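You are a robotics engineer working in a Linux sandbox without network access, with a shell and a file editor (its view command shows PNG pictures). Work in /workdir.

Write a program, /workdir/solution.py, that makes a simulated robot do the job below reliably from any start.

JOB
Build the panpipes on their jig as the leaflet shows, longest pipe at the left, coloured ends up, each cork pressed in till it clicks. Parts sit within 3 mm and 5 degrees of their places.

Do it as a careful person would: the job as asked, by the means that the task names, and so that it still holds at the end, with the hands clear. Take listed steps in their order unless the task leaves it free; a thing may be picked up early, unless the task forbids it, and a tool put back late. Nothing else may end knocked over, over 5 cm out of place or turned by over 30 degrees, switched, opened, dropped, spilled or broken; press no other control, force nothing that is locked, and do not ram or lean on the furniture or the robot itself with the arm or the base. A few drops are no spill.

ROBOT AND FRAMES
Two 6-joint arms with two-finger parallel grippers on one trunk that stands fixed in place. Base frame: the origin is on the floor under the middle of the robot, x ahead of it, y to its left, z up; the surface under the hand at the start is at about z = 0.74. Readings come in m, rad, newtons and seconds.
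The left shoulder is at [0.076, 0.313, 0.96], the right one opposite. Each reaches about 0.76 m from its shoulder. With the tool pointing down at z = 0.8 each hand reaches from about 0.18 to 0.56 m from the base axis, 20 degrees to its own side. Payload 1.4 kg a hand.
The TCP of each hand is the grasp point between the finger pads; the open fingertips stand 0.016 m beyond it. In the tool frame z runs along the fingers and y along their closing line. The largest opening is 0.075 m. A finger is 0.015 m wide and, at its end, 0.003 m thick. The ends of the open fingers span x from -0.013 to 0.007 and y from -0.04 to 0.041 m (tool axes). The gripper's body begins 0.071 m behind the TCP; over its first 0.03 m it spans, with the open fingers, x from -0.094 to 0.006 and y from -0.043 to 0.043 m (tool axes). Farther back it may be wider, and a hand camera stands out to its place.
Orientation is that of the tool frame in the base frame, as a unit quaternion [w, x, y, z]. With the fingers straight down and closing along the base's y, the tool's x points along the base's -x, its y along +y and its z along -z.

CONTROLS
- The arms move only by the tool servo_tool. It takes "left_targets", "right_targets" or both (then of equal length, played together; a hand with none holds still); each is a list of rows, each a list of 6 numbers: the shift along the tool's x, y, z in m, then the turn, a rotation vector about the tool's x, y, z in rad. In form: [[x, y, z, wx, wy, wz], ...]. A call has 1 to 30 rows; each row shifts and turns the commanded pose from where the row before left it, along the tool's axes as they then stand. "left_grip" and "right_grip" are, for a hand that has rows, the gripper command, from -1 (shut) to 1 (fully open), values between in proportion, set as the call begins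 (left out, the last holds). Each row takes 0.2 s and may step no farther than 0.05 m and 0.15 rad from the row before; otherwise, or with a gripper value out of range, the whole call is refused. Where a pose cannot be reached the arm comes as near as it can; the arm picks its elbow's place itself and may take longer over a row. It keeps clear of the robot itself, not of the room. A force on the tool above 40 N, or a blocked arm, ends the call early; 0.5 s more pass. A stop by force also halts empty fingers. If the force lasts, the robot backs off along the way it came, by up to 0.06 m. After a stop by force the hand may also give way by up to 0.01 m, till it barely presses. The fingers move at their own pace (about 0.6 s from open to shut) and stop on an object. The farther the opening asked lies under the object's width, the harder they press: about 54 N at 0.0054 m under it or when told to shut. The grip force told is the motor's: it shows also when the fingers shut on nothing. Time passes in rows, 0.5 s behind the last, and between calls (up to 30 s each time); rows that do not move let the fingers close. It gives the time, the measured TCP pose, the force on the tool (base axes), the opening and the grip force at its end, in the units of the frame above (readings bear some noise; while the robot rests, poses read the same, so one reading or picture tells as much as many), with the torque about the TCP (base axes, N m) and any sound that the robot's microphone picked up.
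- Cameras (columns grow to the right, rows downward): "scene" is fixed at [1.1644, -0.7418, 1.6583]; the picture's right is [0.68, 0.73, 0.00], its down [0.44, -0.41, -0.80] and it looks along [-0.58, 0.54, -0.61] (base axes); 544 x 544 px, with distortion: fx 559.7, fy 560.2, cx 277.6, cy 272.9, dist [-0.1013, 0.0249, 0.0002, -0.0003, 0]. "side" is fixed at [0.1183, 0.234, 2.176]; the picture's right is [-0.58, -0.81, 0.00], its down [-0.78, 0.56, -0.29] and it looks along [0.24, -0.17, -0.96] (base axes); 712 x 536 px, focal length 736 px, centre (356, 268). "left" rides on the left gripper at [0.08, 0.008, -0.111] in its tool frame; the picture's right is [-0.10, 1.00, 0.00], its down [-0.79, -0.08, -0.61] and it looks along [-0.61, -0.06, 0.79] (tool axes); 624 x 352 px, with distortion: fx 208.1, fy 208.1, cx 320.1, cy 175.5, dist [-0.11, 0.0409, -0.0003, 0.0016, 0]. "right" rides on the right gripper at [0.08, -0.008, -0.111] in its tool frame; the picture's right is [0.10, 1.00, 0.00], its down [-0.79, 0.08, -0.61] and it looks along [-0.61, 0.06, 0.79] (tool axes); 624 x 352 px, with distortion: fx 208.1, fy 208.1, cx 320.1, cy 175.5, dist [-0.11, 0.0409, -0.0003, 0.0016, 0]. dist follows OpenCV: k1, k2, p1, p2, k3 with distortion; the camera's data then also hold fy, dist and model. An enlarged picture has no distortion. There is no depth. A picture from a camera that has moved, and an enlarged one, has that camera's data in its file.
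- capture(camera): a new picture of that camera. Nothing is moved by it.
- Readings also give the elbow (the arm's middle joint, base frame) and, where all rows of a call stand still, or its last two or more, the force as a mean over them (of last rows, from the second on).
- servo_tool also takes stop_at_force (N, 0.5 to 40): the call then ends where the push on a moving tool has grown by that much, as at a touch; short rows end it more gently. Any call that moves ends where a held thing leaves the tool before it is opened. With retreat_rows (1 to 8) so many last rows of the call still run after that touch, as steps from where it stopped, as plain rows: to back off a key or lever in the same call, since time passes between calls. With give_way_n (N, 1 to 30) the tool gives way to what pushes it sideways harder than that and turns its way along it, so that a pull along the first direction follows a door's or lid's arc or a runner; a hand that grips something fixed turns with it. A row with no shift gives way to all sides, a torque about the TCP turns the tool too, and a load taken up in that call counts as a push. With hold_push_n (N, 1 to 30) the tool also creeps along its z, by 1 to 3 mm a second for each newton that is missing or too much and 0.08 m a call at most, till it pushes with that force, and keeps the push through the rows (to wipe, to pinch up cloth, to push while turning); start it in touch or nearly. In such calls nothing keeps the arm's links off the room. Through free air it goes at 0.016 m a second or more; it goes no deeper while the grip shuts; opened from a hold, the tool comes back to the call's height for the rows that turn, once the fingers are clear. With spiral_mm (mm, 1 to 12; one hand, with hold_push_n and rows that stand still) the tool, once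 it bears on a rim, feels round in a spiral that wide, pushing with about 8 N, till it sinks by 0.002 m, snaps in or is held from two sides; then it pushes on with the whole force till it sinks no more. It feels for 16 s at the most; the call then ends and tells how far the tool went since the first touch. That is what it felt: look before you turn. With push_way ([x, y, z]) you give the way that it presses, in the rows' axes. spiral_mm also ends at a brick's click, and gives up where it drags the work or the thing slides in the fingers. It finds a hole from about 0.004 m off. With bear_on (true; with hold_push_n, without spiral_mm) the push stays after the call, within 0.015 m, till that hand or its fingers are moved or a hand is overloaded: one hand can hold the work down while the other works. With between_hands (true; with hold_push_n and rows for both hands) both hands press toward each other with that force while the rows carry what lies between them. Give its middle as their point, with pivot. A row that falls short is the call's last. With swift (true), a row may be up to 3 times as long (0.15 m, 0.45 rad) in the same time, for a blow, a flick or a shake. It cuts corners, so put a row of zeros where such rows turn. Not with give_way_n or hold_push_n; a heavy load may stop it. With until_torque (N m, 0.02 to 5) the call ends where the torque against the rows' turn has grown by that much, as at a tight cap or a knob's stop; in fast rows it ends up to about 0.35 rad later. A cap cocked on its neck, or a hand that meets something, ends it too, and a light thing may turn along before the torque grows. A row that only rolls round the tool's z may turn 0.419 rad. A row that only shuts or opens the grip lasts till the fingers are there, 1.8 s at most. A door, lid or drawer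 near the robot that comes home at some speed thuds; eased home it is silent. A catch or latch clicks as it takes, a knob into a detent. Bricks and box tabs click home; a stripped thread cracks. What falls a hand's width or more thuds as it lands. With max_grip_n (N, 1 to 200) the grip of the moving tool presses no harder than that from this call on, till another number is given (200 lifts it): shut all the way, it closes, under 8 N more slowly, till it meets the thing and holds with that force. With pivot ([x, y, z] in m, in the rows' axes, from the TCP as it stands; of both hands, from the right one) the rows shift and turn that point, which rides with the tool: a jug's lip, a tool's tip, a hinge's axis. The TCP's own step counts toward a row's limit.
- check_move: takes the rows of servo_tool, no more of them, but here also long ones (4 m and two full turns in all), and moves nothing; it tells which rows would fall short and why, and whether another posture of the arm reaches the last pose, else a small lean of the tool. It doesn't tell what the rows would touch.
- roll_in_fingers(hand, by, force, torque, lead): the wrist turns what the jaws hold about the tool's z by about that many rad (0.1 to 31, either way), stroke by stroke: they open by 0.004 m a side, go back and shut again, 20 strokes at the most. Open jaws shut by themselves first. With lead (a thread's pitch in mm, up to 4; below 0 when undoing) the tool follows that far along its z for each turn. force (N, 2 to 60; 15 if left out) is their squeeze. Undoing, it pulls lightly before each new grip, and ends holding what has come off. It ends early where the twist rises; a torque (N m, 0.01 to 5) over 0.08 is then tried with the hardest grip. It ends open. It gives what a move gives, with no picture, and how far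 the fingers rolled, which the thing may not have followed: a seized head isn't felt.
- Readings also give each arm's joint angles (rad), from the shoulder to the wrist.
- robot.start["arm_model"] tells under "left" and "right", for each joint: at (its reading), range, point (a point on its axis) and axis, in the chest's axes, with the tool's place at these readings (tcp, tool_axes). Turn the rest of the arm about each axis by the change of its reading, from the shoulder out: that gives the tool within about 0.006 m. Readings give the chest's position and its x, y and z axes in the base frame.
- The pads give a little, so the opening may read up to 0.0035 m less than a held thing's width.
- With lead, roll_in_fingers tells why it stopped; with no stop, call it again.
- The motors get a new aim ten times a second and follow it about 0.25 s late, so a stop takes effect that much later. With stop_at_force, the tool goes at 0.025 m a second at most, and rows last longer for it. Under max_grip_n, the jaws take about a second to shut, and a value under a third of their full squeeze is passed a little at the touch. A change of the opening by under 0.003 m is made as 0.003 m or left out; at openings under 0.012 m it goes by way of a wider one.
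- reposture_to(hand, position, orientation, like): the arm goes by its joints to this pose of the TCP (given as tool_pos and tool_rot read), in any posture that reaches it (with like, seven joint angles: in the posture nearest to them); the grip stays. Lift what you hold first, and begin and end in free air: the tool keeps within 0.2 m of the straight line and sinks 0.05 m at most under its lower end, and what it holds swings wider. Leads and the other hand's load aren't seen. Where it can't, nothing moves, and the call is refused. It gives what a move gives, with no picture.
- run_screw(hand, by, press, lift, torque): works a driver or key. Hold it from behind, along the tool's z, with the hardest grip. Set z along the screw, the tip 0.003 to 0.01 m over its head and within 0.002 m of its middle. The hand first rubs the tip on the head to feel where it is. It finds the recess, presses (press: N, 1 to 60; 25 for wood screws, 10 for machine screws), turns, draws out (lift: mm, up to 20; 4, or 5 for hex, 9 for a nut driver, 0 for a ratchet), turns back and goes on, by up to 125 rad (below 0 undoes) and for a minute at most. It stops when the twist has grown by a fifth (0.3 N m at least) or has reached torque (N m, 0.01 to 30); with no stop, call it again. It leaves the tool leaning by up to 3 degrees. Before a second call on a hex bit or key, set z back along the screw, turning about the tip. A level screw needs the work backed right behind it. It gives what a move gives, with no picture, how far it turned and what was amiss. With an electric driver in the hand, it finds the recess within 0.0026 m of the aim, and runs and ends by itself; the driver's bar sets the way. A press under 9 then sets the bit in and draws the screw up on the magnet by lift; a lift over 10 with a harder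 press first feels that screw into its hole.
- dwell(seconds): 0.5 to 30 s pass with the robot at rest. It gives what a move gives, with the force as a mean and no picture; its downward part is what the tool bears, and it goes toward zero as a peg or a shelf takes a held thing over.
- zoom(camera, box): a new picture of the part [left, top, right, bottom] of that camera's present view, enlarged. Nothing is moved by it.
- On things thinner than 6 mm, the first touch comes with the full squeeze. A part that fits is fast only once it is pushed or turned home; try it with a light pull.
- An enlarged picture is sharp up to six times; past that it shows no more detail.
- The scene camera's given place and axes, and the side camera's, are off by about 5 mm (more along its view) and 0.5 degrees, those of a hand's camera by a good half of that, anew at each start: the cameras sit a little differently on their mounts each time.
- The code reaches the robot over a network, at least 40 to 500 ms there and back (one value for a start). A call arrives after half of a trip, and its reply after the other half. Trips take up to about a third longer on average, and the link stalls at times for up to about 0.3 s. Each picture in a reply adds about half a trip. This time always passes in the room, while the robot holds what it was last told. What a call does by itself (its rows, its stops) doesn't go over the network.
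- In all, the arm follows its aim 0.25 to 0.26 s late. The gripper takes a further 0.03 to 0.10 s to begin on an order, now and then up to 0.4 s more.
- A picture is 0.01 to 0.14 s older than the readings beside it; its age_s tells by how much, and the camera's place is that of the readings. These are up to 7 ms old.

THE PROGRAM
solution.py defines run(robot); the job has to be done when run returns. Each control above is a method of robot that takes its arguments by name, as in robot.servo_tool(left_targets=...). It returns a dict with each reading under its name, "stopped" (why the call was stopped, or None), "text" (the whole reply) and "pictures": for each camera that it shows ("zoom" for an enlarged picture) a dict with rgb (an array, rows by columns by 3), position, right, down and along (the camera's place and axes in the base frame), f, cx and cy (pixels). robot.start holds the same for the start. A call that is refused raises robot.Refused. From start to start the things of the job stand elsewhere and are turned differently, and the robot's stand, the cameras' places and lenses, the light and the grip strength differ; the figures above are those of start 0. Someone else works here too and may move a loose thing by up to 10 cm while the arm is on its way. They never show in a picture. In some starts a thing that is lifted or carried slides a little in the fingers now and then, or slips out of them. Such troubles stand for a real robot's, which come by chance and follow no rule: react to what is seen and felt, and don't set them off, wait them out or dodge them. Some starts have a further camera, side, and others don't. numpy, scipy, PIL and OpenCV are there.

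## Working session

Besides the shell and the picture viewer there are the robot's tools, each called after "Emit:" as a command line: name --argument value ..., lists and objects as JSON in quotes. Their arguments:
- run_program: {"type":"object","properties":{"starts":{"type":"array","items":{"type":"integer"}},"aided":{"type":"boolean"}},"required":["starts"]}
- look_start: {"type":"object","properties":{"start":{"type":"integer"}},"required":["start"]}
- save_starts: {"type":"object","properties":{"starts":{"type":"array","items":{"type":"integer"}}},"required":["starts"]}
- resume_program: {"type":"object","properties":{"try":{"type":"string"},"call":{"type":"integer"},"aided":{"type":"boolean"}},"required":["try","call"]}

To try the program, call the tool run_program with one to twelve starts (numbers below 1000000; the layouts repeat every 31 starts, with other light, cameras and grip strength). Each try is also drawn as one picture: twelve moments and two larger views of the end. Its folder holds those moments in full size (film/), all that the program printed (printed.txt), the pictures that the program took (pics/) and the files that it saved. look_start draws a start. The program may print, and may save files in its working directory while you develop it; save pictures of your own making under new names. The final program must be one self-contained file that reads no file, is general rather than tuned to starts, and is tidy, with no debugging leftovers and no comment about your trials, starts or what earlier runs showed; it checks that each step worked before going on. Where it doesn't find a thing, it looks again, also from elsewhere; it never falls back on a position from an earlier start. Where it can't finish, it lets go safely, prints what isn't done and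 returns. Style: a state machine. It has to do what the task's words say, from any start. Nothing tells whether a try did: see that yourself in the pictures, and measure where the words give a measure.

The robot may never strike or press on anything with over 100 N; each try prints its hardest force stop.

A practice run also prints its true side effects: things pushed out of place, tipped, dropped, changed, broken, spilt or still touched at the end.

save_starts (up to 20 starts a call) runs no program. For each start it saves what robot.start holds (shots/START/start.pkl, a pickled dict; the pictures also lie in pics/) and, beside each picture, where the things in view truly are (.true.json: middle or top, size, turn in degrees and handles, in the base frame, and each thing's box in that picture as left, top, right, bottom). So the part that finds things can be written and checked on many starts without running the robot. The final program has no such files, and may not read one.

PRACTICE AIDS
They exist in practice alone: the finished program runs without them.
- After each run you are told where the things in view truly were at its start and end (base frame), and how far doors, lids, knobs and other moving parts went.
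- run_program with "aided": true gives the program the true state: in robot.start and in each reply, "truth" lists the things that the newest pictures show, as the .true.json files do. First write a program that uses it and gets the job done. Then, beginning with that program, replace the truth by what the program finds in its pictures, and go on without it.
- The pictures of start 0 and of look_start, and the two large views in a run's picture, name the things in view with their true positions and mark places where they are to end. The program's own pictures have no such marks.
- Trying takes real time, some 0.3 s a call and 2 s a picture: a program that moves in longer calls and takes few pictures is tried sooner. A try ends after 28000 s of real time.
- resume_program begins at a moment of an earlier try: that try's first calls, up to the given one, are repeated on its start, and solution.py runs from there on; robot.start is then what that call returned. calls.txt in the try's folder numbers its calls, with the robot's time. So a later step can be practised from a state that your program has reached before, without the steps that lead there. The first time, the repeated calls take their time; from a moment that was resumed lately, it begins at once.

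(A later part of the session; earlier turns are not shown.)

```bash
cd /workdir; cat src/60_planning* src/70_control*
```

```text
# ---------------------------------------------------------------- clearance and paths

FAR = 0.03
TRAVEL_MARGIN, CLUTTER_HEIGHT = 0.014, 0.018


class Space:
    """The free space of one arm, with its fingers at each of the gaps (mm) and, maybe, a load (shape, pose in the tool)."""

    def __init__(self, hand, bias, bodies, gaps, load=None, shunned=()):
        self.hand, self.bias, self.shunned = hand, bias, shunned
        self.bodies = [(shape, inv(T), apply(T, shape.corners())) for shape, T in bodies]
        on_tool = np.unique(np.vstack([hand_shape(int(gap)).balls for gap in gaps] + [CAMERA_STALK.balls]), axis=0)
        own = len(on_tool)
        if load:
            on_tool = np.vstack([on_tool, np.c_[apply(load[1], load[0].balls[:, :3]), load[0].balls[:, 3]]])
        slack = 0.035 * np.maximum(np.linalg.norm(on_tool[:, :3] - EZ * TIP * MM, axis=1) - 0.02, 0)
        slack[own:] *= 0.3
        self.groups = [(6, on_tool[:, :3])] + [(j, s.balls[:, :3]) for j, s in LINKS.items() if j > 1]
        self.radii = np.concatenate([on_tool[:, 3] + slack] + [s.balls[:, 3] + 0.008 for j, s in LINKS.items() if j > 1])

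    def clearance(self, qs, floor=TABLE):
        """For each row of joint angles: the least distance from the floor and the bodies, up to FAR."""
        if len(qs) > 1000:
            return np.concatenate([self.clearance(rows, floor) for rows in np.array_split(qs, len(qs) // 500)])
        frames = link_poses(self.hand, qs)
        centres = np.concatenate([apply(frames[j], points) for j, points in self.groups], 1)
        gaps = centres[..., 2] - floor - self.radii
        x, y, z = np.moveaxis(centres, -1, 0).astype(np.float32)
        reach = np.float32(self.radii + FAR)
        for shape, back, corners in self.bodies:
            low, high = np.float32(corners.min(0)), np.float32(corners.max(0))
            rows, balls = np.nonzero((z < high[2] + reach) & (x > low[0] - reach) & (x < high[0] + reach)
                                     & (y > low[1] - reach) & (y < high[1] + reach))
            if len(rows):
                distance = shape.distance(apply(back, centres[rows, balls])) - self.radii[balls]
                gaps[rows, balls] = np.minimum(gaps[rows, balls], distance)
        return np.minimum(gaps.min(1), FAR)

    def cost(self, poses, way, wanted=0.004, least=0.0008):
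        """How awkward each tool pose (..., 4, 4) is, moved by each motion of the way; infinite where it can't be done.

        Awkward are joints near their ends, a hand that comes from the other arm's side, little clearance, and shunned poses.
        """
        lifted = way[:, None] @ poses.reshape(-1, 4, 4)
        qs, room = joint_angles(self.hand, lifted, self.bias)
        room = room.min(0)
        cost = np.where((room > 2.5 * DEG) & (lifted[0, :, 2, 2] < 0.2), 3 * np.maximum(1 - room / (14 * DEG), 0) ** 2, np.inf)
        cost += 4 * np.maximum(np.abs(qs[0, :, 4]) - 55 * DEG, 0)
        cost += 2 * np.maximum(SIDE[self.hand] * lifted[0, :, 1, 2] - 0.3, 0)
        for T in self.shunned:
            cost += np.exp(-(((lifted[-1] - T) / (0.5, 0.5, 0.5, 0.03)) ** 2).sum((1, 2)))
        free = np.full(len(cost), FAR)
        for level in qs:
            index = np.flatnonzero(np.isfinite(cost) & (free > least))
            if len(index):
                free[index] = np.minimum(free[index], self.clearance(level[index]))
        return np.where(free > least, cost + 4 * np.maximum(1 - free / wanted, 0) ** 2, np.inf).reshape(poses.shape[:-2])

    def way_up(self, q, floor=TABLE + CLUTTER_HEIGHT):
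        """Rows of joint angles that lead straight up from q, as far as that brings the arm into the clear."""
        T = link_poses(self.hand, q)[6]
        qs, room = joint_angles(self.hand, np.array([raised(T, 0.01 * k) for k in range(19)]), self.bias)
        free = np.minimum(self.clearance(qs, floor), TRAVEL_MARGIN)
        usable = np.cumprod((free > min(free[0] - 0.001, 0.003)) & (room > min(room[0] - 1e-6, DEG)))
        return [q] + list(qs[1:1 + np.argmax(np.where(usable, free - 0.0001 * np.arange(len(qs)), -1))])

    def path(self, start, goal):
        """Joint-space corners of a free way from start to goal, or None. It leaves and enters narrow places vertically."""
        out, into = self.way_up(start), self.way_up(goal)
        between = self._link(out[-1], into[-1])
        return out[:-1] + between + into[-2::-1] if between else self._link(start, goal)

    def _link(self, start, goal):
        """A free way that may pass closer near its ends."""
        ends, floor = np.array([start, goal]), TABLE + CLUTTER_HEIGHT
        end_points = link_poses(self.hand, ends)[6][:, :3, 3]
        end_free = self.clearance(ends, floor)

        def free_share(a, b):
            shares = np.linspace(0, 1, int(np.abs(b - a).max() / 0.02) + 2)[1:]
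            qs = a + shares[:, None] * (b - a)
            away = np.linalg.norm(link_poses(self.hand, qs)[6][:, None, :3, 3] - end_points, axis=-1)
            needed = np.minimum((end_free - 0.001 + 0.15 * away).min(1), TRAVEL_MARGIN)
            blocked = np.flatnonzero(self.clearance(qs, floor) < needed)
            return 1.0 if not len(blocked) else 0.8 * shares[blocked[0]] - 0.8 * shares[0]

        corners = [start, goal] if free_share(start, goal) == 1 else self._grow_trees(start, goal, free_share)
        for _ in range(2 if corners and len(corners) > 2 else 0):
            dense = [a + (b - a) * t for a, b in zip(corners, corners[1:]) for t in (0, 1 / 3, 2 / 3)] + [corners[-1]]
            corners, k = [dense[0]], 0
            while k < len(dense) - 1:
                k = next(j for j in range(len(dense) - 1, k, -1) if j == k + 1 or free_share(dense[k], dense[j]) == 1)
                corners.append(dense[k])
        return corners

    def _grow_trees(self, start, goal, free_share):
        trees = [[[start]], [[goal]]]
        low = np.minimum(JOINT_LOW + self.bias + 0.05, np.minimum(start, goal))
        high = np.maximum(JOINT_HIGH + self.bias - 0.05, np.maximum(start, goal))

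        def grow(tree, target):
            branch = min(tree, key=lambda b: norm((b[-1] - target) * [1, 1, 0.8, 0.5, 0.4, 0.3]))
            share = free_share(branch[-1], target)
            if share > 0:
                tree.append(branch + [branch[-1] + share * (target - branch[-1])])
            return share

        for turn in range(800):
            mine, other = trees[turn % 2], trees[1 - turn % 2]
            upward = np.array([0, -0.5, 0.15, 0, 0, 0]) * RANDOM.random()
            target = start + (goal - start) * RANDOM.uniform(-0.1, 1.1, 6) + upward + RANDOM.normal(size=6) * (0.1 + turn / 800)
            if grow(mine, np.clip(target, low, high)) > 0 and grow(other, mine[-1][-1]) == 1:
                return trees[0][-1] + trees[1][-1][-2::-1]
        return None


# ---------------------------------------------------------------- parts, their grips and their berths

TIP_CORNERS = np.array([[FINGER_FRONT, 0, TIP], [FINGER_BACK, 0, TIP]])
ROUND_TURNS, HALF_TURNS = spins(EZ, np.arange(36) * 10 * DEG), spins(EZ, [0, np.pi])
QUARTER = spins(EZ, np.pi / 2)
ON_SIDE = raised(spins(EY, -np.pi / 2), PIPE_RADIUS * MM)


def flat_stances(yaws, rest=np.eye(4)):
    return [flat_pose(0, 0, TABLE, yaw * DEG) @ rest for yaw in yaws]


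def tip_grip(tilt, point, overlap, reach):
    """The tool's pose on a part: the fingertips go overlap mm below the point and reach mm beyond it."""
    R = tool_rotation(0, tilt * DEG)
    corners = TIP_CORNERS @ R.T
    side = 1 if tilt >= 0 else -1
    offset = [side * (reach - (side * corners[:, 0]).max()), 0, -overlap - corners[:, 2].min()]
    return pose(R, (np.array(point) + offset) * MM)


class Grips:
    """Grips of one width (mm): tool poses in the part's frame, by grip and by turn, with a price for each grip.

    A rough grip may twist the part: it will only do to move the part to a handier place.
    """

    def __init__(self, width, grips, turns, rough=False):
        poses, self.prices = (np.array(column) for column in zip(*grips))
        self.width, self.turns, self.rough, self.holds = width, turns, rough, turns[None] @ poses[:, None]

    def gaps(self, play):
        """The openings at which the fingers need room: shut on the part, and opened by the play."""
        return self.width - 2, self.width + play

    def fits(self, gap):
        """Whether the fingers' opening agrees with holding the part."""
        return self.width - (11 if self.rough else 4) <= gap <= self.width + 2


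class Part(Thing):
    """A thing to be built in, by the first kind of its grips."""

    def __init__(self, name, shape, stances, step, grips):
        super().__init__(name, shape, stances, step)
        self.grips, self.clicked, self.presses = grips, False, 0

    @property
    def placed(self):
        return self.berth is not None and self.berth.final


def new_band(name, shape):
    across = [(QUARTER @ tip_grip(tilt, (along, 0, 0), 5, 6), abs(along) / 80 + abs(tilt - 10) / 80)
              for along in (-79, -68, -45, -22, 0, 22, 45, 68, 79) for tilt in (-35, -25, -12, 0, 15, 25, 35, 43, 50)]
    end_wall = [(shift((0, (BAND_LENGTH - BAND_WALL) / 2 * e * MM, 0)) @ tip_grip(tilt, (0, 0, 0), -1.2, 6 + tilt / 24), 1.5)
                for e in (-1, 1) for tilt in (0, 20, 35, 45, 51)]
    side_wall = [(shift(((BAND_WIDTH - BAND_WALL) / 2 * e * MM, 0, 4 * MM)) @ spins(EY, e * lean * DEG) @ QUARTER
                  @ tip_grip(tilt, (along, 0, 0), 5, 6), 1.0 + lean / 15 + abs(along) / 150)
                 for e in (-1, 1) for lean in (0, 12, 22, 32) for along in (-62, 0, 62) for tilt in (-30, -15, 0, 20, 35, 48)]
    return Part(name, shape, flat_stances(range(0, 180, 4), raised(np.eye(4), BAND_HEIGHT / 2 * MM)), 0.005,
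                [Grips(BAND_WIDTH, across, HALF_TURNS), Grips(BAND_WALL, end_wall + side_wall, HALF_TURNS, rough=True)])


def new_pipe(k):
    """A pipe. Grips are dear in which the hand's camera looks down its bore, and so can't see its lower end."""
    length = PIPE_LENGTHS[k]
    top = [(tip_grip(tilt, (0, 0, length), overlap, 6.3), price + abs(tilt) / 90 + 2.5 * (25 < tilt < 40))
           for tilt in (-75, -60, -45, -30, -15, 0, 12, 21, 30, 37, 45, 52, 60, 75) for overlap, price in ((13, 0.7), (20, 0.0))]
    stances = flat_stances(range(0, 360, 5), ON_SIDE @ raised(np.eye(4), -length / 2 * MM))
    return Part(f"pipe {k + 1}", PIPES[k], stances, 0.005, [Grips(2 * PIPE_RADIUS, top, ROUND_TURNS)])


@functools.lru_cache(maxsize=1)
def cork_grips():
    def lying(middle, heading, tilt, reach=6, lean=0):
        return (raised(spins(EY, np.pi / 2), middle * MM) @ spins(EZ, heading * DEG) @ spins(EX, lean * DEG)
                @ tip_grip(tilt, (0, 0, 0), 5.5 - abs(lean) / 4, reach))

    head = [(tip_grip(tilt, (0, 0, CORK_HEAD), 11.5 - max(-tilt - 45, 0) / 10, 6.0), abs(tilt) / 90)
            for tilt in (-70, -60, -50, -45, -30, -15, 0, 15, 30, 45, 55, 65, 75, 90)]
    across = [(lying(CORK_HEAD / 2, heading, tilt), 0.3) for heading in (0, 180) for tilt in (-30, -15, 0, 15, 30, 45)]
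    askew = [(lying(CORK_HEAD / 2 if abs(np.sin(heading * DEG)) < 0.4 else 2, heading, tilt, reach, lean),
              2.5 + abs(reach - 6) / 4 + abs(lean) / 12)
             for heading in range(0, 360, 15) for tilt in (-20, 0, 12, 24, 36, 48) for reach in (3, 6, 9) for lean in (-20, -10, 0, 10, 20)]
    return [Grips(2 * PIPE_RADIUS, head, ROUND_TURNS), Grips(2 * PIPE_RADIUS, across, ROUND_TURNS),
            Grips(25, askew, HALF_TURNS[:1], rough=True)]


def new_cork():
    return Part("cork", CORK, flat_stances(range(0, 360, 20), ON_SIDE), 0.003, cork_grips())


Gate = collections.namedtuple("Gate", "height marks stance")


def gate(height, marks, offset=0.0, pitch=0.0):
    """A narrow place on the way down to a seat, where the marks have to be in line (all in mm).

    The part passes it offset along y, and pitched by that many degrees about its first mark.
    """
    marks = np.array(marks) * MM
    return Gate(height * MM, marks, shift(marks[0] + EY * offset * MM) @ spins(EX, pitch * DEG) @ shift(-marks[0]))


NO_GATE = gate(0, [(0, 0, 0)])


class Berth:
    """A seat for a part, on a base or on the table. The part comes down onto it through gates."""

    def __init__(self, base, seat, gates=(NO_GATE,), final=False, price=0.0):
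        self.base, self.seat, self.entry, self.gates, self.final, self.price = base, seat, gates[0].height, gates, final, price

    @property
    def pose(self):
        return self.base.pose @ self.seat if self.base else self.seat

    @property
    def lying(self):
        return self.base is None

    def lift(self, passage, height):
        """The motion that takes a part from its seat to a height, in its stance for a gate."""
        return raised(self.pose @ passage.stance @ inv(self.pose), height)

    @property
    def way(self):
        """The motions from the seat to the stations on the way in, from the bottom up."""
        first, last = self.gates[0], self.gates[-1]
        stations = [(last, 0), (last, last.height / 2 + 0.005)] + [(passage, passage.height + 0.006) for passage in self.gates[:0:-1]]
        return np.array([self.lift(*station) for station in stations + [(first, self.entry + 0.018)]])


def socket(base, place, depth, tip=0.0, final=False):
    """The berth of a round part that goes depth mm onto a peg or into a hole; its tip lies that far under its origin."""
    return Berth(base, shift(np.array(place) * MM), [gate(depth, [(0, 0, -tip)])], final)


def band_pocket(jig):
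    ends = [(0, e * BAND_LENGTH / 2, -BAND_HEIGHT / 2) for e in (-1, 1)]
    gates = [gate(top - SEAT_TOP, ends) for top in (PEG_TOP, LIP_TOP)]
    return Berth(jig, raised(np.eye(4), (SEAT_TOP + BAND_HEIGHT / 2) * MM), gates, True)


def strap_posts(jig, pitches=(), price=0.0):
    """The strap takes in one pipe after the other. Pitched over the long ones, it can be held lower at its short end."""
    heights = [JIG_TOP + length - POST_TOP for length in PIPE_LENGTHS]
    gates = [gate(height, [(0, peg_offset(k), -BAND_HEIGHT / 2)], 2.5 * (k == 0 or pitch > 0) + BAND_HEIGHT * np.sin(pitch * DEG), pitch)
             for k, (height, pitch) in enumerate(itertools.zip_longest(heights, pitches, fillvalue=0))]
    return Berth(jig, raised(np.eye(4), (POST_TOP + BAND_HEIGHT / 2) * MM), gates, True, price)


# ---------------------------------------------------------------- moving an arm

class Mishap(Exception):
    """A step did not go as planned."""


def read_pose(reply, hand):
    w, x, y, z = reply[f"{hand}_tool_rot"]
    return pose(Rotation.from_quat([x, y, z, w]).as_matrix(), reply[f"{hand}_tool_pos"])


class Arm:
    """One arm. Poses given to it are true ones: it allows for its joints' errors and for their lag.

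    Its frames: the chain of joints, their play, the tool (with the noise of one reading) and the camera.
    aim is the commanded pose, and lead tells for each joint how far the command has to be ahead of it.
    goal is where it last set out for; shunned are the goals at which things have gone wrong.
    """

    PLAY, CREEP, NOISE, MOUNT = spread(0.7, 0.25), spread(0.08, 0.03), spread(0.17, 0.05), spread(3.0, 0.35)
    STIFFNESS = np.array([250.0, 300.0, 300.0, 20.0, 13.0, 13.0])
    STICTION = np.array([0, 0, 0, 0, 0.35, 0.35]) * DEG
    WIDEST, ROW_LIMITS, MOST_MISS, FREE_FORCE = 75, (0.048, 0.145), 0.004, 15.0
    SOUNDS = {"snap": "click", "click": "click", "thud": "thud"}

    def __init__(self, robot, hand, belief, heard):
        self.robot, self.hand, self.belief, self.heard = robot, hand, belief, heard
        self.reply = robot.start
        self.read = self.aim = read_pose(robot.start, hand)
        self.lead = np.zeros(6)
        self.lens = View(robot.start["pictures"][hand])
        self.chain = Chain(hand, self.read)
        self.play = Frame(self.chain, np.eye(4))
        self.tool = Frame(self.play, np.eye(4))
        self.camera = Frame(self.tool, inv(self.read) @ self.lens.pose)
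        for frame, cov in ((self.chain, Chain.DOUBT), (self.play, self.PLAY), (self.tool, self.NOISE), (self.camera, self.MOUNT)):
            belief.restart(frame, cov)
        self.load, self.goal, self.shunned = None, self.read, []

    @property
    def pose(self):
        return self.tool.pose

    @property
    def gap(self):
        return int(round(self.reply[f"{self.hand}_finger_gap"] / MM))

    @property
    def force(self):
        return np.array(self.reply[f"{self.hand}_ft_force"], float)

    def bodies(self, fine=False, T=None):
        """The arm's bodies as they look, or with room round them; with the tool where it is, or at the pose T."""
        frames = self.chain.frames[:6] + [self.pose] if T is None else link_poses(self.hand, self.angles_for(T))
        links, hand = (LINKS, hand_shape(self.gap)) if fine else (LINK_BULKS, HAND_BULK)
        return [(shape, frames[j]) for j, shape in links.items()] + [(hand, frames[6]), (CAMERA_STALK, frames[6])]

    def take_reading(self, reply, swings=()):
        self.reply, read, before = reply, read_pose(reply, self.hand), self.chain.read_q
        if np.array_equal(read, self.read):
            return
        self.read = read
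        self.chain.read(read, swings)
        moved = np.abs(self.chain.read_q - before)
        keep, keep_backlash = np.exp(-norm(moved) / 0.6), 0.85 * np.exp(-moved[0] / (4 * Chain.BACKLASH))
        self.belief.loosen(self.chain, (1 - keep_backlash ** 2) * Chain.BACKLASH_DOUBT, 1 - (1 - keep_backlash) * np.eye(12)[6])
        self.play.local, self.tool.local = to_pose(keep * to_step(self.play.local)), np.eye(4)
        self.belief.loosen(self.play, (1 - keep ** 2) * self.PLAY + self.CREEP, keep)
        self.belief.restart(self.tool, self.NOISE)

    def listen(self, reply):
        self.heard.update({kind for word, kind in self.SOUNDS.items() if word in str(reply.get("heard"))})

    def angles_for(self, T):
        return joint_angles(self.hand, T @ inv(self.play.local))[0]

    def servo(self, aims, opening=None, **how):
        """Command a series of poses in one call; the opening is in mm."""
        if opening is not None:
            how[f"{self.hand}_grip"] = float(np.clip(2 * opening / self.WIDEST - 1, -1, 1))
        rows = [to_step(inv(a) @ b).tolist() for a, b in zip([self.aim] + aims, aims)]
        reply = self.robot.servo_tool(**{f"{self.hand}_targets": rows}, **how)
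        swings = joint_angles(self.hand, np.array(aims))[0][:, 0] - self.lead[0]
        self.take_reading(reply, swings[np.abs(swings - swings[-1]) > 3 * Chain.BACKLASH])
        self.aim = aims[-1]
        self.listen(reply)
        if reply["stopped"] or "out of reach" in reply["text"]:
            self.aim, self.lead = self.read, np.zeros(6)
            raise Mishap(f"the {self.hand} arm was stopped: {reply['stopped'] or 'it could go no farther'}")

    def follow(self, qs, **how):
        """Go through rows of true joint angles, and come to rest."""
        motors = qs - np.array([self.chain.bias(q - self.chain.errors[:6]) for q in qs])
        swings = np.r_[[self.chain.q[0]] * 3, qs[:, 0]]
        motors[:, 0] += Chain.BACKLASH * np.clip((swings[3:] - swings[:-3]) / (0.1 * DEG), -1, 1)
        aims = [self.aim]
        for aim in link_poses(self.hand, np.clip(motors + self.lead, JOINT_LOW, JOINT_HIGH))[6]:
            last, step = aims[-1], to_step(inv(aims[-1]) @ aim)
            count = int(max(norm(step[:3]) / self.ROW_LIMITS[0], norm(step[3:]) / self.ROW_LIMITS[1])) + 1
            aims += [blend(last, aim, (k + 1) / count) for k in range(count)]
        aims = aims[1:] + aims[-1:] * 2
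        for chunk in np.array_split(np.array(aims), (len(aims) + 29) // 30):
            self.servo(list(chunk), **how)

    def trim(self, gain):
        """In free air: note how far the joints stay behind their aim."""
        change = joint_angles(self.hand, self.aim)[0] - self.chain.read_q - self.lead
        self.lead = self.lead + gain * np.where(self.STICTION > 0, 0.6, 1) * change

    def line(self, T, stride=0.008, point=(0, 0, 0), **how):
        """Go straight to a pose, by at most stride in each row.

        A wrist joint that is nearly right would only stick and then jump: it stays, and the others bring the point home.
        """
        step = to_step(inv(self.pose) @ T)
        count = int(max(norm(step[:3]), 0.15 * norm(step[3:])) / stride) + 1
        qs = self.angles_for(np.array([blend(self.pose, T, (k + 1) / count) for k in range(count)]))
        change = np.where(np.abs(self.chain.q - qs[-1]) < self.STICTION, self.chain.q - qs[-1], 0)
        slopes = point_slopes(link_poses(self.hand, qs[-1]), apply(T, point))
        shifts = np.array([[1, 0, 0, 0, 0, 0], [0, 1, 0, -1, 0, 0], [0, 0, 1, -1, 0, 0]])
        change -= np.linalg.lstsq((shifts @ slopes).T, change @ slopes, rcond=0.05)[0] @ shifts
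        self.follow(qs + np.outer(np.arange(1, count + 1) / count, change), **how)

    def glide(self, T, within=1.0, stride=0.008, points=((0, 0, 0),), tries=3, **how):
        """Go straight through free air, and correct till points of the tool are within so many mm of their goals."""
        for _ in range(tries):
            far = norm(T[:3, 3] - self.pose[:3, 3]) > 0.01
            self.line(T, stride, np.mean(points, 0), **how)
            self.trim(0.6 if far else 0.35)
            miss = np.linalg.norm((apply(self.pose, points) - apply(T, points)) * (1, 1, 0.6), axis=1).max()
            if miss < within * MM or miss > self.MOST_MISS and norm(self.force) > self.FREE_FORCE:
                break
        if miss > self.MOST_MISS:
            raise Mishap(f"the {self.hand} arm does not get where it is sent")

    def rise(self, height):
        self.line(raised(self.pose, height), 0.006)
        self.trim(0.6)

    def travel(self, T, space, **how):
        """Go to a pose by a free way, slowly where it is narrow."""
        self.goal, corners = T, space.path(self.chain.q, self.angles_for(T))
        if corners is None:
            raise Mishap(f"the {self.hand} arm finds no free way")
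        qs = np.vstack([np.linspace(a, b, int(np.abs(b - a).max() / 0.008) + 2)[:-1] for a, b in zip(corners, corners[1:])]
                       + [corners[-1]])
        tool = link_poses(self.hand, qs)[6]
        marks = apply(tool, np.array([[0, 0, 0.05], [0, 0, -0.1], [0.08, 0, -0.1], [-0.09, 0, -0.1]]))
        turns = np.linalg.norm(np.diff(tool[:, :3, :3], axis=0), axis=(1, 2)) / np.sqrt(2)
        lengths = np.maximum(np.linalg.norm(np.diff(marks, axis=0), axis=-1).max(1), 0.33 * turns) + 1e-7
        along = np.cumsum(lengths)
        speeds = np.clip(1.3 * space.clearance(qs[1:]), 0.008, 0.036)
        speeds[[0, -1]] = 0.008
        speeds = np.sqrt((speeds ** 2 + 0.016 * np.abs(along[:, None] - along)).min(1))
        times = np.r_[0, np.cumsum(lengths / speeds)]
        ticks = np.linspace(0, times[-1], int(times[-1]) + 2)[1:]
        self.follow(np.array([np.interp(ticks, times, column) for column in qs.T]).T, **how)
        self.trim(0.7)

    def bear_down(self, T, point, forces):
        """Hold a point of the tool over where the pose T has it and press down, harder and harder, till something clicks."""
        lead, start, wound, clicks = self.lead, self.pose, np.zeros(6), self.heard["click"]
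        for force in forces:
            sunk = min(apply(self.pose, point)[2] - apply(T, point)[2], 0)
            qs = self.angles_for(raised(T, sunk))
            slopes = point_slopes(link_poses(self.hand, qs), apply(T, point))
            self.lead = lead + wound - force * slopes[:, 2] / self.STIFFNESS
            self.follow(qs[None])
            if self.heard["click"] > clicks or self.force[2] > forces[-1]:
                break
            wound += 0.6 * (self.angles_for(raised(T, apply(self.pose, point)[2] - apply(T, point)[2])) - self.chain.q)
        self.lead = lead
        self.follow(self.angles_for(T)[None])
        self.line(start)
        return self.heard["click"] > clicks

    def set_fingers(self, opening, **how):
        self.servo([self.aim], opening, **how)
        self.servo([self.aim] * 2)

    def set_down(self):
        """Lower what is held till it touches something, let go of it and draw back."""
        start = self.pose
        with contextlib.suppress(Mishap):
            self.line(raised(start, TABLE + 0.012 - start[2, 3]), 0.004, stop_at_force=8)
        self.set_fingers(min(self.gap + 12, self.WIDEST), max_grip_n=200)
        self.load = None
        self.line(start)

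    def fingertips(self):
        return apply(self.pose, np.array([(x, e * (self.gap / 2 + 3), z) for e in (-1, 1) for x, z in ((6, TIP), (-16, 2))]) * MM)

    def picture(self, points, margin, blinds):
        """A picture of the hand's camera, enlarged on the points."""
        local = apply(inv(self.camera.pose), points)
        pixels, size = self.lens.to_pixels(local), self.lens.size
        pad = margin * self.lens.f / max(np.median(local[:, 2]), 0.05)
        low, high = np.clip(pixels.min(0) - pad, 0, size), np.clip(pixels.max(0) + pad, 0, size)
        half = np.clip(((high - low) / size).max(), 1 / 6, 0.98) * size / 2
        middle = np.clip((low + high) / 2, half, size - half)
        reply = self.robot.zoom(camera=self.hand, box=[int(v) for v in np.r_[middle - half, middle + half]])
        self.listen(reply)
        return View(reply["pictures"]["zoom"], self.camera, blinds).update()
```

```bash
cd /workdir; cat src/75_world* src/78_moves*
```

```text
# ---------------------------------------------------------------- the table and what is seen on it

ON_TABLE = spread((40, 40, 0.15), (0.08, 0.08, 8))
SEATED = spread((0.35, 0.35, 0.15), (0.25, 0.25, 0.1))
BAD_FIT, POOR_FIT, GOOD_FIT, SURE_FIT = 0.35, 0.45, 0.55, 0.7


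def around(point, margin):
    """The region (x0, x1, y0, y1) round a point."""
    return point[0] - margin, point[0] + margin, point[1] - margin, point[1] + margin


def corners_of(region, height=0.0):
    return np.array(list(itertools.product(region[:2], region[2:], (TABLE, TABLE + height))))


class World:
    """The arms and the things, with the means to find and to measure them."""

    def __init__(self, robot):
        self.belief, self.heard = Belief(), collections.Counter()
        self.left, self.right = self.arms = [Arm(robot, hand, self.belief, self.heard) for hand in HANDS]
        self.jig = Thing("jig", JIG, flat_stances(range(-24, 25, 4)))
        self.stand = Thing("pipe stand", STAND, flat_stances(range(-88, 89, 4)))
        self.block = Thing("cork block", BLOCK, flat_stances(range(-44, 45, 4)))
        self.leaflet = Thing("leaflet", LEAFLET, flat_stances(range(-28, 29, 4), spins(EY, LEAFLET_LEAN)), 0.008)
        self.plain, self.strap = new_band("plain band", PLAIN_BAND), new_band("strap band", STRAP_BAND)
        self.pipes, self.corks = [new_pipe(k) for k in range(8)], [new_cork() for _ in range(8)]
        self.parts = [self.plain] + self.pipes + [self.strap] + self.corks
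        self.things = [self.jig, self.stand, self.block, self.leaflet] + self.parts

        pegs = [(0, peg_offset(k), JIG_TOP) for k in range(8)]
        self.stand_pegs = [socket(self.stand, (x, y, STAND_TOP), STAND_PEG) for x, y in STAND_PEGS]
        self.jig_pegs = [socket(self.jig, peg, PEG_TOP - JIG_TOP) for peg in pegs]
        self.holes = [socket(self.block, (x, y, BLOCK_TOP), CORK_STEM, CORK_STEM) for x, y in BLOCK_HOLES]
        self.mouths = [socket(pipe, (0, 0, length), CORK_STEM, CORK_STEM, True) for pipe, length in zip(self.pipes, PIPE_LENGTHS)]
        self.homes = {pipe: [socket(self.jig, peg, PEG_TOP - JIG_TOP, final=True)] for pipe, peg in zip(self.pipes, pegs)}
        self.homes[self.plain] = [band_pocket(self.jig)]
        self.homes[self.strap] = [strap_posts(self.jig), strap_posts(self.jig, (13, 6), 0.6), strap_posts(self.jig, (25, 14, 8), 1.2)]
        for pipe, peg in zip(self.pipes, self.stand_pegs):
            self.seat(pipe, peg)

    def other(self, arm):
        return self.right if arm is self.left else self.left

    def bodies(self, *without):
        return [(t.shape, t.pose) for t in self.things if t.known and t not in without]

    def space(self, arm, gaps=(), without=(), alone=False, more=()):
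        """The arm's free space as things are, or alone: with the other arm out of the way and no load."""
        bodies = self.bodies(arm.load, *without) + [(TRUNK, np.eye(4)), *more] + ([] if alone else self.other(arm).bodies())
        carried = (arm.load.shape, arm.load.local) if arm.load and not alone else None
        return Space(arm.hand, arm.chain.q - arm.chain.read_q, bodies, gaps or [arm.gap], carried, arm.shunned)

    def put(self, thing, parent, local, cov):
        thing.parent, thing.local, thing.berth = parent, local, None
        self.belief.restart(thing, cov)

    def put_on_table(self, thing, T, cov=ON_TABLE):
        self.put(thing, None, T, carry_spread(cov, pose(T[:3, :3].T)))

    def seat(self, part, berth):
        self.put(part, berth.base, berth.seat, SEATED)
        part.berth = berth

    def forget(self, thing):
        if thing.known:
            thing.last_seen = thing.middle
        thing.parent = thing.local = thing.berth = None

    def is_free(self, berth):
        """Whether a peg or a hole is known and has no round part in it."""
        return berth.base.known and not any(p.parent is berth.base and p.known and norm(p.local[:3, 3] - berth.seat[:3, 3]) < 0.008
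                                            for p in self.pipes + self.corks)

    def looks_of(self, thing):
        """The shape by which a thing is seen, and the bodies that may hide it."""
        if thing is not self.stand:
            return thing.shape, self.bodies(thing)
        riders = [k for k, pipe in enumerate(self.pipes) if pipe.berth is self.stand_pegs[k]]
        return make_stand(tuple(riders)), self.bodies(thing, *[self.pipes[k] for k in riders])

    def doubt(self, view, frame, shape):
        """How a frame's pose in a view depends on the errors, and its covariance with the picture's own."""
        slopes, cov = self.belief.relation(frame, view.update().frame)
        middle = (shape.low + shape.high) / 2
        blur = 0.06 + 0.15 * norm(apply(frame.pose, middle) - view.pose[:3, 3]) / view.f / MM
        turn = blur * MM / norm(shape.high - middle) / DEG
        return slopes, cov + carry_spread(spread(blur, turn), shift(middle))

    def picture(self, arm, points, margin=0.01):
        return arm.picture(points, margin, lambda: [(hand_shape(arm.gap), arm.pose)] + self.other(arm).bodies(fine=True))

    def measure(self, view, thing, least=GOOD_FIT):
        """Fit a known thing in a view, and believe the fit if it is good."""
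        return self.fit_frame(view, thing, *self.looks_of(thing), least)

    def fit_frame(self, view, frame, shape, others, least):
        slopes, cov = self.doubt(view, frame, shape)
        fit = search(shape, frame.pose, [view], cov, others)
        fit.accepted = fit.reaches(least)
        if fit:
            self.belief.absorb(slopes, cov, to_step(inv(frame.pose) @ fit.pose), fit.cov)
        return fit

    def in_sight(self, view, thing):
        """How much of a thing's outline should show in a view."""
        shape, others = self.looks_of(thing)
        return Outline(view.update(), shape, thing.pose, others).weights.sum()

    def measure_all(self, view, things):
        """Measure things that stand still. If the plainest of them isn't where it should be, doubt the arm's reading."""
        known = (thing for thing in things if thing.known)
        for k, thing in enumerate(sorted(known, key=lambda t: -self.in_sight(view, t) * (2 if t is self.jig else 1))):
            fit = self.measure(view, thing)
            if k == 0 and fit.share < SURE_FIT and fit.seen > 4 * ENOUGH_SEEN:
                play = view.frame.parent.parent
                if self.catch_up([view], thing, play, [(8 * Arm.PLAY, SURE_FIT, 0.1), (30 * Arm.PLAY, SURE_FIT, 0.15)]):
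                    self.measure(view, thing)

    def catch_up(self, views, thing, mover, trials):
        """If a thing fits clearly better after a move of the frame mover, believe that move, and tell so.

        A trial is: the move's covariance, the share at which it isn't needed, and the gain in share that it must bring.
        """
        shape, others = self.looks_of(thing)
        slopes, cov = [self.doubt(view, thing, shape) for view in views][0]
        best, used = search(shape, thing.pose, views, cov, others), None
        for slack, enough, gain in trials:
            if best.share < enough:
                wider = cov + carry_spread(slack, inv(thing.pose) @ mover.pose)
                moved = search(shape, thing.pose, views, wider, others)
                if moved.reaches(max(GOOD_FIT, best.share + gain)):
                    best, used = moved, (slack, wider)
        if used:
            self.belief.loosen(mover, used[0])
            self.belief.absorb(slopes, used[1], to_step(inv(thing.pose) @ best.pose), 4 * best.cov)
        return bool(used)

    def follow(self, views, thing, slacks, worst=BAD_FIT):
        """Measure a thing that may have moved by one of the slacks. Tells whether the views agree on where it is."""
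        self.catch_up(views, thing, thing, zip(slacks, (0.9, 0.65), (0.05, 0.15)))
        fits = [self.measure(view, thing, POOR_FIT) for view in views]
        return any(fits) and not any(fit.seen > ENOUGH_SEEN and fit.share < worst for fit in fits)

    def landmarks(self, berth):
        """The things that show where a berth is."""
        if berth.base in (self.stand, self.block):
            return [berth.base]
        near = [part for part in self.pipes + self.corks if part.placed and norm((part.middle - berth.pose[:3, 3])[:2]) < 0.03]
        return [self.jig] + ([pipe for pipe in self.pipes if pipe.placed] if berth in self.homes[self.strap] else near)

    def measure_fingers(self, view, arm):
        bare = copy.copy(view)
        bare.blinds = list
        return self.fit_frame(bare, arm.tool, hand_shape(arm.gap), self.bodies(), SURE_FIT)

    def find(self, view, thing, region):
        """Look for a thing that rests on the table somewhere in the region."""
        shape, others = self.looks_of(thing)
        middle, trials = (shape.low + shape.high) / 2, []
        for T in sweep(shape, thing.stances, [view.update()], region, thing.step, 4, others):
            self.put_on_table(thing, T)
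            cov = self.doubt(view, thing, shape)[1]
            across = linalg.null_space((middle - apply(inv(T), view.pose[:3, 3]))[None]).T @ adjoint(shift(-middle))[:3]
            near = cov - cov @ across.T @ np.linalg.inv(across @ cov @ across.T + thing.step ** 2 * np.eye(2)) @ across @ cov
            rough = search(shape, T, [view], near, others)
            trials.append((refine(shape, rough.pose, [view], cov, others, anchor=T, widths=(1.2, 0.9)), T))
        thing.local = None
        trials = [(fit, T) for fit, T in trials if gaps_to(shape, fit.pose[None], others)[0] > -OVERLAP
                  and view.shows(apply(fit.pose, shape.edges[:, :3]), others).mean() > 0.3]
        fit, T = max(trials, key=lambda trial: trial[0].merit, default=(Fit(None, None), None))
        if fit.merit < GOOD_FIT:
            return False
        self.put_on_table(thing, T)
        slopes, cov = self.doubt(view, thing, shape)
        self.belief.absorb(slopes, cov, to_step(inv(T) @ fit.pose), fit.cov)
        return True

    def locate(self, view, things, region):
        """Look for those of some like things that aren't known: on the free pegs or in the free holes, and on the table."""
        missing = [thing for thing in things if not thing.known]
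        berths = self.holes if things[0] in self.corks else self.stand_pegs + self.jig_pegs if things[0] in self.pipes else ()
        for berth in berths:
            if missing and self.is_free(berth):
                self.seat(missing[0], berth)
                if self.measure(view, missing[0], least=SURE_FIT):
                    missing.pop(0)
                else:
                    missing[0].parent = missing[0].local = missing[0].berth = None
        return all(self.find(view, thing, region) for thing in missing)

    def vantage(self, arm, points, subjects=(), distance=0.2, working=None):
        """A free pose from which the arm's camera sees the points.

        If the other arm is working its way to a pose, the view is to be free of it then too, and across its own view.
        """
        count, target, other = 2500, points.mean(0), self.other(arm)
        space = self.space(arm, more=other.bodies(T=working))
        in_the_way = self.bodies(*subjects) + other.bodies(True) + other.bodies(True, working)
        options = []
        for wanted in (7, 8, 9, 10, 11, 12):
            heading = yaw_of(target - arm_base(arm.hand)) + RANDOM.uniform(-110, 110, count) * DEG
            dip, off, roll = (RANDOM.uniform(low, high, count) * DEG for low, high in ((10, 80), (8, 20), (-50, 50)))
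            away = distance * RANDOM.uniform(0.9, 2.0, count)
            sight = spins(EZ, heading) @ spins(EY, dip)
            poses = sight @ spins(EX, roll) @ spins(EY, off - np.pi / 2) @ pose(TOOL_DOWN)
            eyes = target - away[:, None] * sight[:, :3, 0]
            poses[:, :3, 3] = eyes - poses[:, :3, :3] @ arm.camera.local[:3, 3]
            costs = space.cost(poses, upward(0), wanted=FAR, least=0.018) + 3 * away / distance
            if working is not None:
                costs += 8 * (sight[:, :3, 0] @ unit(target - other.camera.pose[:3, 3])) ** 2
            for T in arm.shunned:
                costs += 2 * np.maximum(sight[:, :3, 0] @ unit(target - (T @ arm.camera.local)[:3, 3]), 0) ** 8
            options += [(costs[k] + 8 * hidden(points, eyes[k], in_the_way, 2 * MM).mean(), poses[k])
                        for k in np.argsort(costs)[:120] if np.isfinite(costs[k])]
            if any(cost < wanted for cost, _ in options):
                break
        if not options:
            raise Mishap(f"the {arm.hand} arm finds no place to look from")
        return min(options, key=lambda option: option[0])[1]


# ---------------------------------------------------------------- choosing moves

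Move = collections.namedtuple("Move", "cost arm part hold grips berth")
NO_MOVE = Move(np.inf, *[None] * 5)
PICK_PLAY, RELEASE_PLAY = 9, 6
PICK_WAY = upward(0, 0.02, 0.045)
EASY, DETOUR_PRICE, MOST_GRIPS = 4.5, 2.0, 80
PUT_DOWN_AREA = (0.27, 0.55, -0.32, 0.36)


def cheapest(moves):
    return min([NO_MOVE] + moves, key=lambda move: move.cost)


def handling(world, arm, part, grips, poses, way, usable=True):
    """For each of the part's poses and each usable grip: the least cost of holding it there, and the hold that has it."""
    holds = grips.holds
    costs = np.full((len(poses),) + holds.shape[:2], np.inf)
    usable = np.broadcast_to(usable, len(holds))
    space = world.space(arm, grips.gaps((PICK_PLAY + RELEASE_PLAY) / 2), [part], alone=True)
    costs[:, usable] = space.cost(np.array(poses)[:, None, None] @ holds[usable], way)
    return costs.min(-1), holds[np.arange(len(holds)), costs.argmin(-1)]


def picks(world, part):
    """For each arm and kind of grip: the costs of taking the part where it is, and the holds."""
    for arm, grips in itertools.product(world.arms, part.grips):
        costs, holds = handling(world, arm, part, grips, [part.pose], part.berth.way if part.berth else PICK_WAY)
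        costs = costs[0] + grips.prices
        costs[np.argsort(costs)[MOST_GRIPS:]] = np.inf
        yield arm, grips, costs, holds[0]


def placings(world, part, berth):
    """For each arm: the costs of putting the part into the berth, by grip."""
    return {arm: handling(world, arm, part, part.grips[0], [berth.pose], berth.way)[0][0] for arm in world.arms}


def spare_berths(world, part, count):
    """Free pegs for a pipe, and places on the table with room round them."""
    berths = [peg for peg in world.stand_pegs + world.jig_pegs if part in world.pipes and world.is_free(peg)]
    places = RANDOM.uniform(PUT_DOWN_AREA[::2] + (-np.pi,), PUT_DOWN_AREA[1::2] + (np.pi,), (40 * count, 3))
    poses = np.array([flat_pose(x, y, 0, yaw) @ part.stances[0] for x, y, yaw in places])
    roomy = poses[gaps_to(part.shape, poses, world.bodies(part) + [(TRUNK, np.eye(4))]) > 0.022]
    return berths + [Berth(None, T) for T in roomy[:count]]


def detour(world, part, takings, ends):
    """The best first move to a spare berth, from where the part can be put in at the costs ends."""
    best, main = NO_MOVE, part.grips[0]
    takings = [taking for taking in takings if np.isfinite(taking[2]).any()]
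    for _ in range(8 if takings else 0):
        berths = spare_berths(world, part, 24)
        poses, way = [berth.pose for berth in berths], max(berths, key=lambda berth: berth.entry).way
        onward = np.min([(handling(world, arm, part, main, poses, way, np.isfinite(end))[0] + end + main.prices).min(1)
                         for arm, end in ends.items()], 0)
        for arm, grips, costs, holds in takings:
            total = handling(world, arm, part, grips, poses, way, np.isfinite(costs))[0] + costs + np.minimum(onward, 30)[:, None]
            k, j = np.unravel_index(total.argmin(), total.shape)
            best = cheapest([best, Move(total[k, j] + DETOUR_PRICE, arm, part, holds[j], grips, berths[k])])
        if best.cost < EASY + DETOUR_PRICE:
            break
    return best


def plan_move(world, parts, berths):
    """The best move that brings one of these like parts into one of the berths, or on its way there."""
    ends = {berth: placings(world, parts[0], berth) for berth in berths}
    takings = {part: list(picks(world, part)) for part in parts}
    direct = [Move((costs + ends[berth][arm]).min() + berth.price, arm, part, holds[(costs + ends[berth][arm]).argmin()], grips, berth)
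              for berth in berths for part in parts for arm, grips, costs, holds in takings[part] if grips is part.grips[0]]
    best = cheapest(direct)
    easiest = {arm: np.min([ends[berth][arm] + berth.price for berth in berths], 0) for arm in world.arms}
    if best.cost > EASY and np.isfinite(list(easiest.values())).any():
        handiest = min(parts, key=lambda part: min(taking[2].min() for taking in takings[part]))
        best = cheapest([best, detour(world, handiest, takings[handiest], easiest)])
    return best


def plan_press(world, cork):
    """The arm, its pose on the cork and the point of its shut fingertips that press with the least leverage on the wrist."""
    stances = list(itertools.product(range(-180, 180, 10), range(-20, 21, 5), range(-5, 41, 5)))
    poses = np.array([pose(tool_rotation(heading * DEG, tilt * DEG, lean * DEG)) for heading, lean, tilt in stances])
    points = np.array([(np.interp(tilt, (-3, 3), (FINGER_BACK, FINGER_FRONT)), 0, TIP) for _, _, tilt in stances]) * MM
    top = apply(cork.pose, EZ * CORK_HEAD * MM)
    poses[:, :3, 3] = top - apply(poses, points[:, None])[:, 0]
    options = []
    for arm in world.arms:
        levers = point_slopes(link_poses(arm.hand, joint_angles(arm.hand, poses)[0]), top)[:, 3:, 2]
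        costs = world.space(arm, [0], [cork], alone=True).cost(poses, upward(0, 0.02)) + np.linalg.norm(levers, axis=1) / 0.02
        options.append((costs.min(), arm, inv(cork.pose) @ poses[costs.argmin()], points[costs.argmin()]))
    return min(options, key=lambda option: option[0])
```

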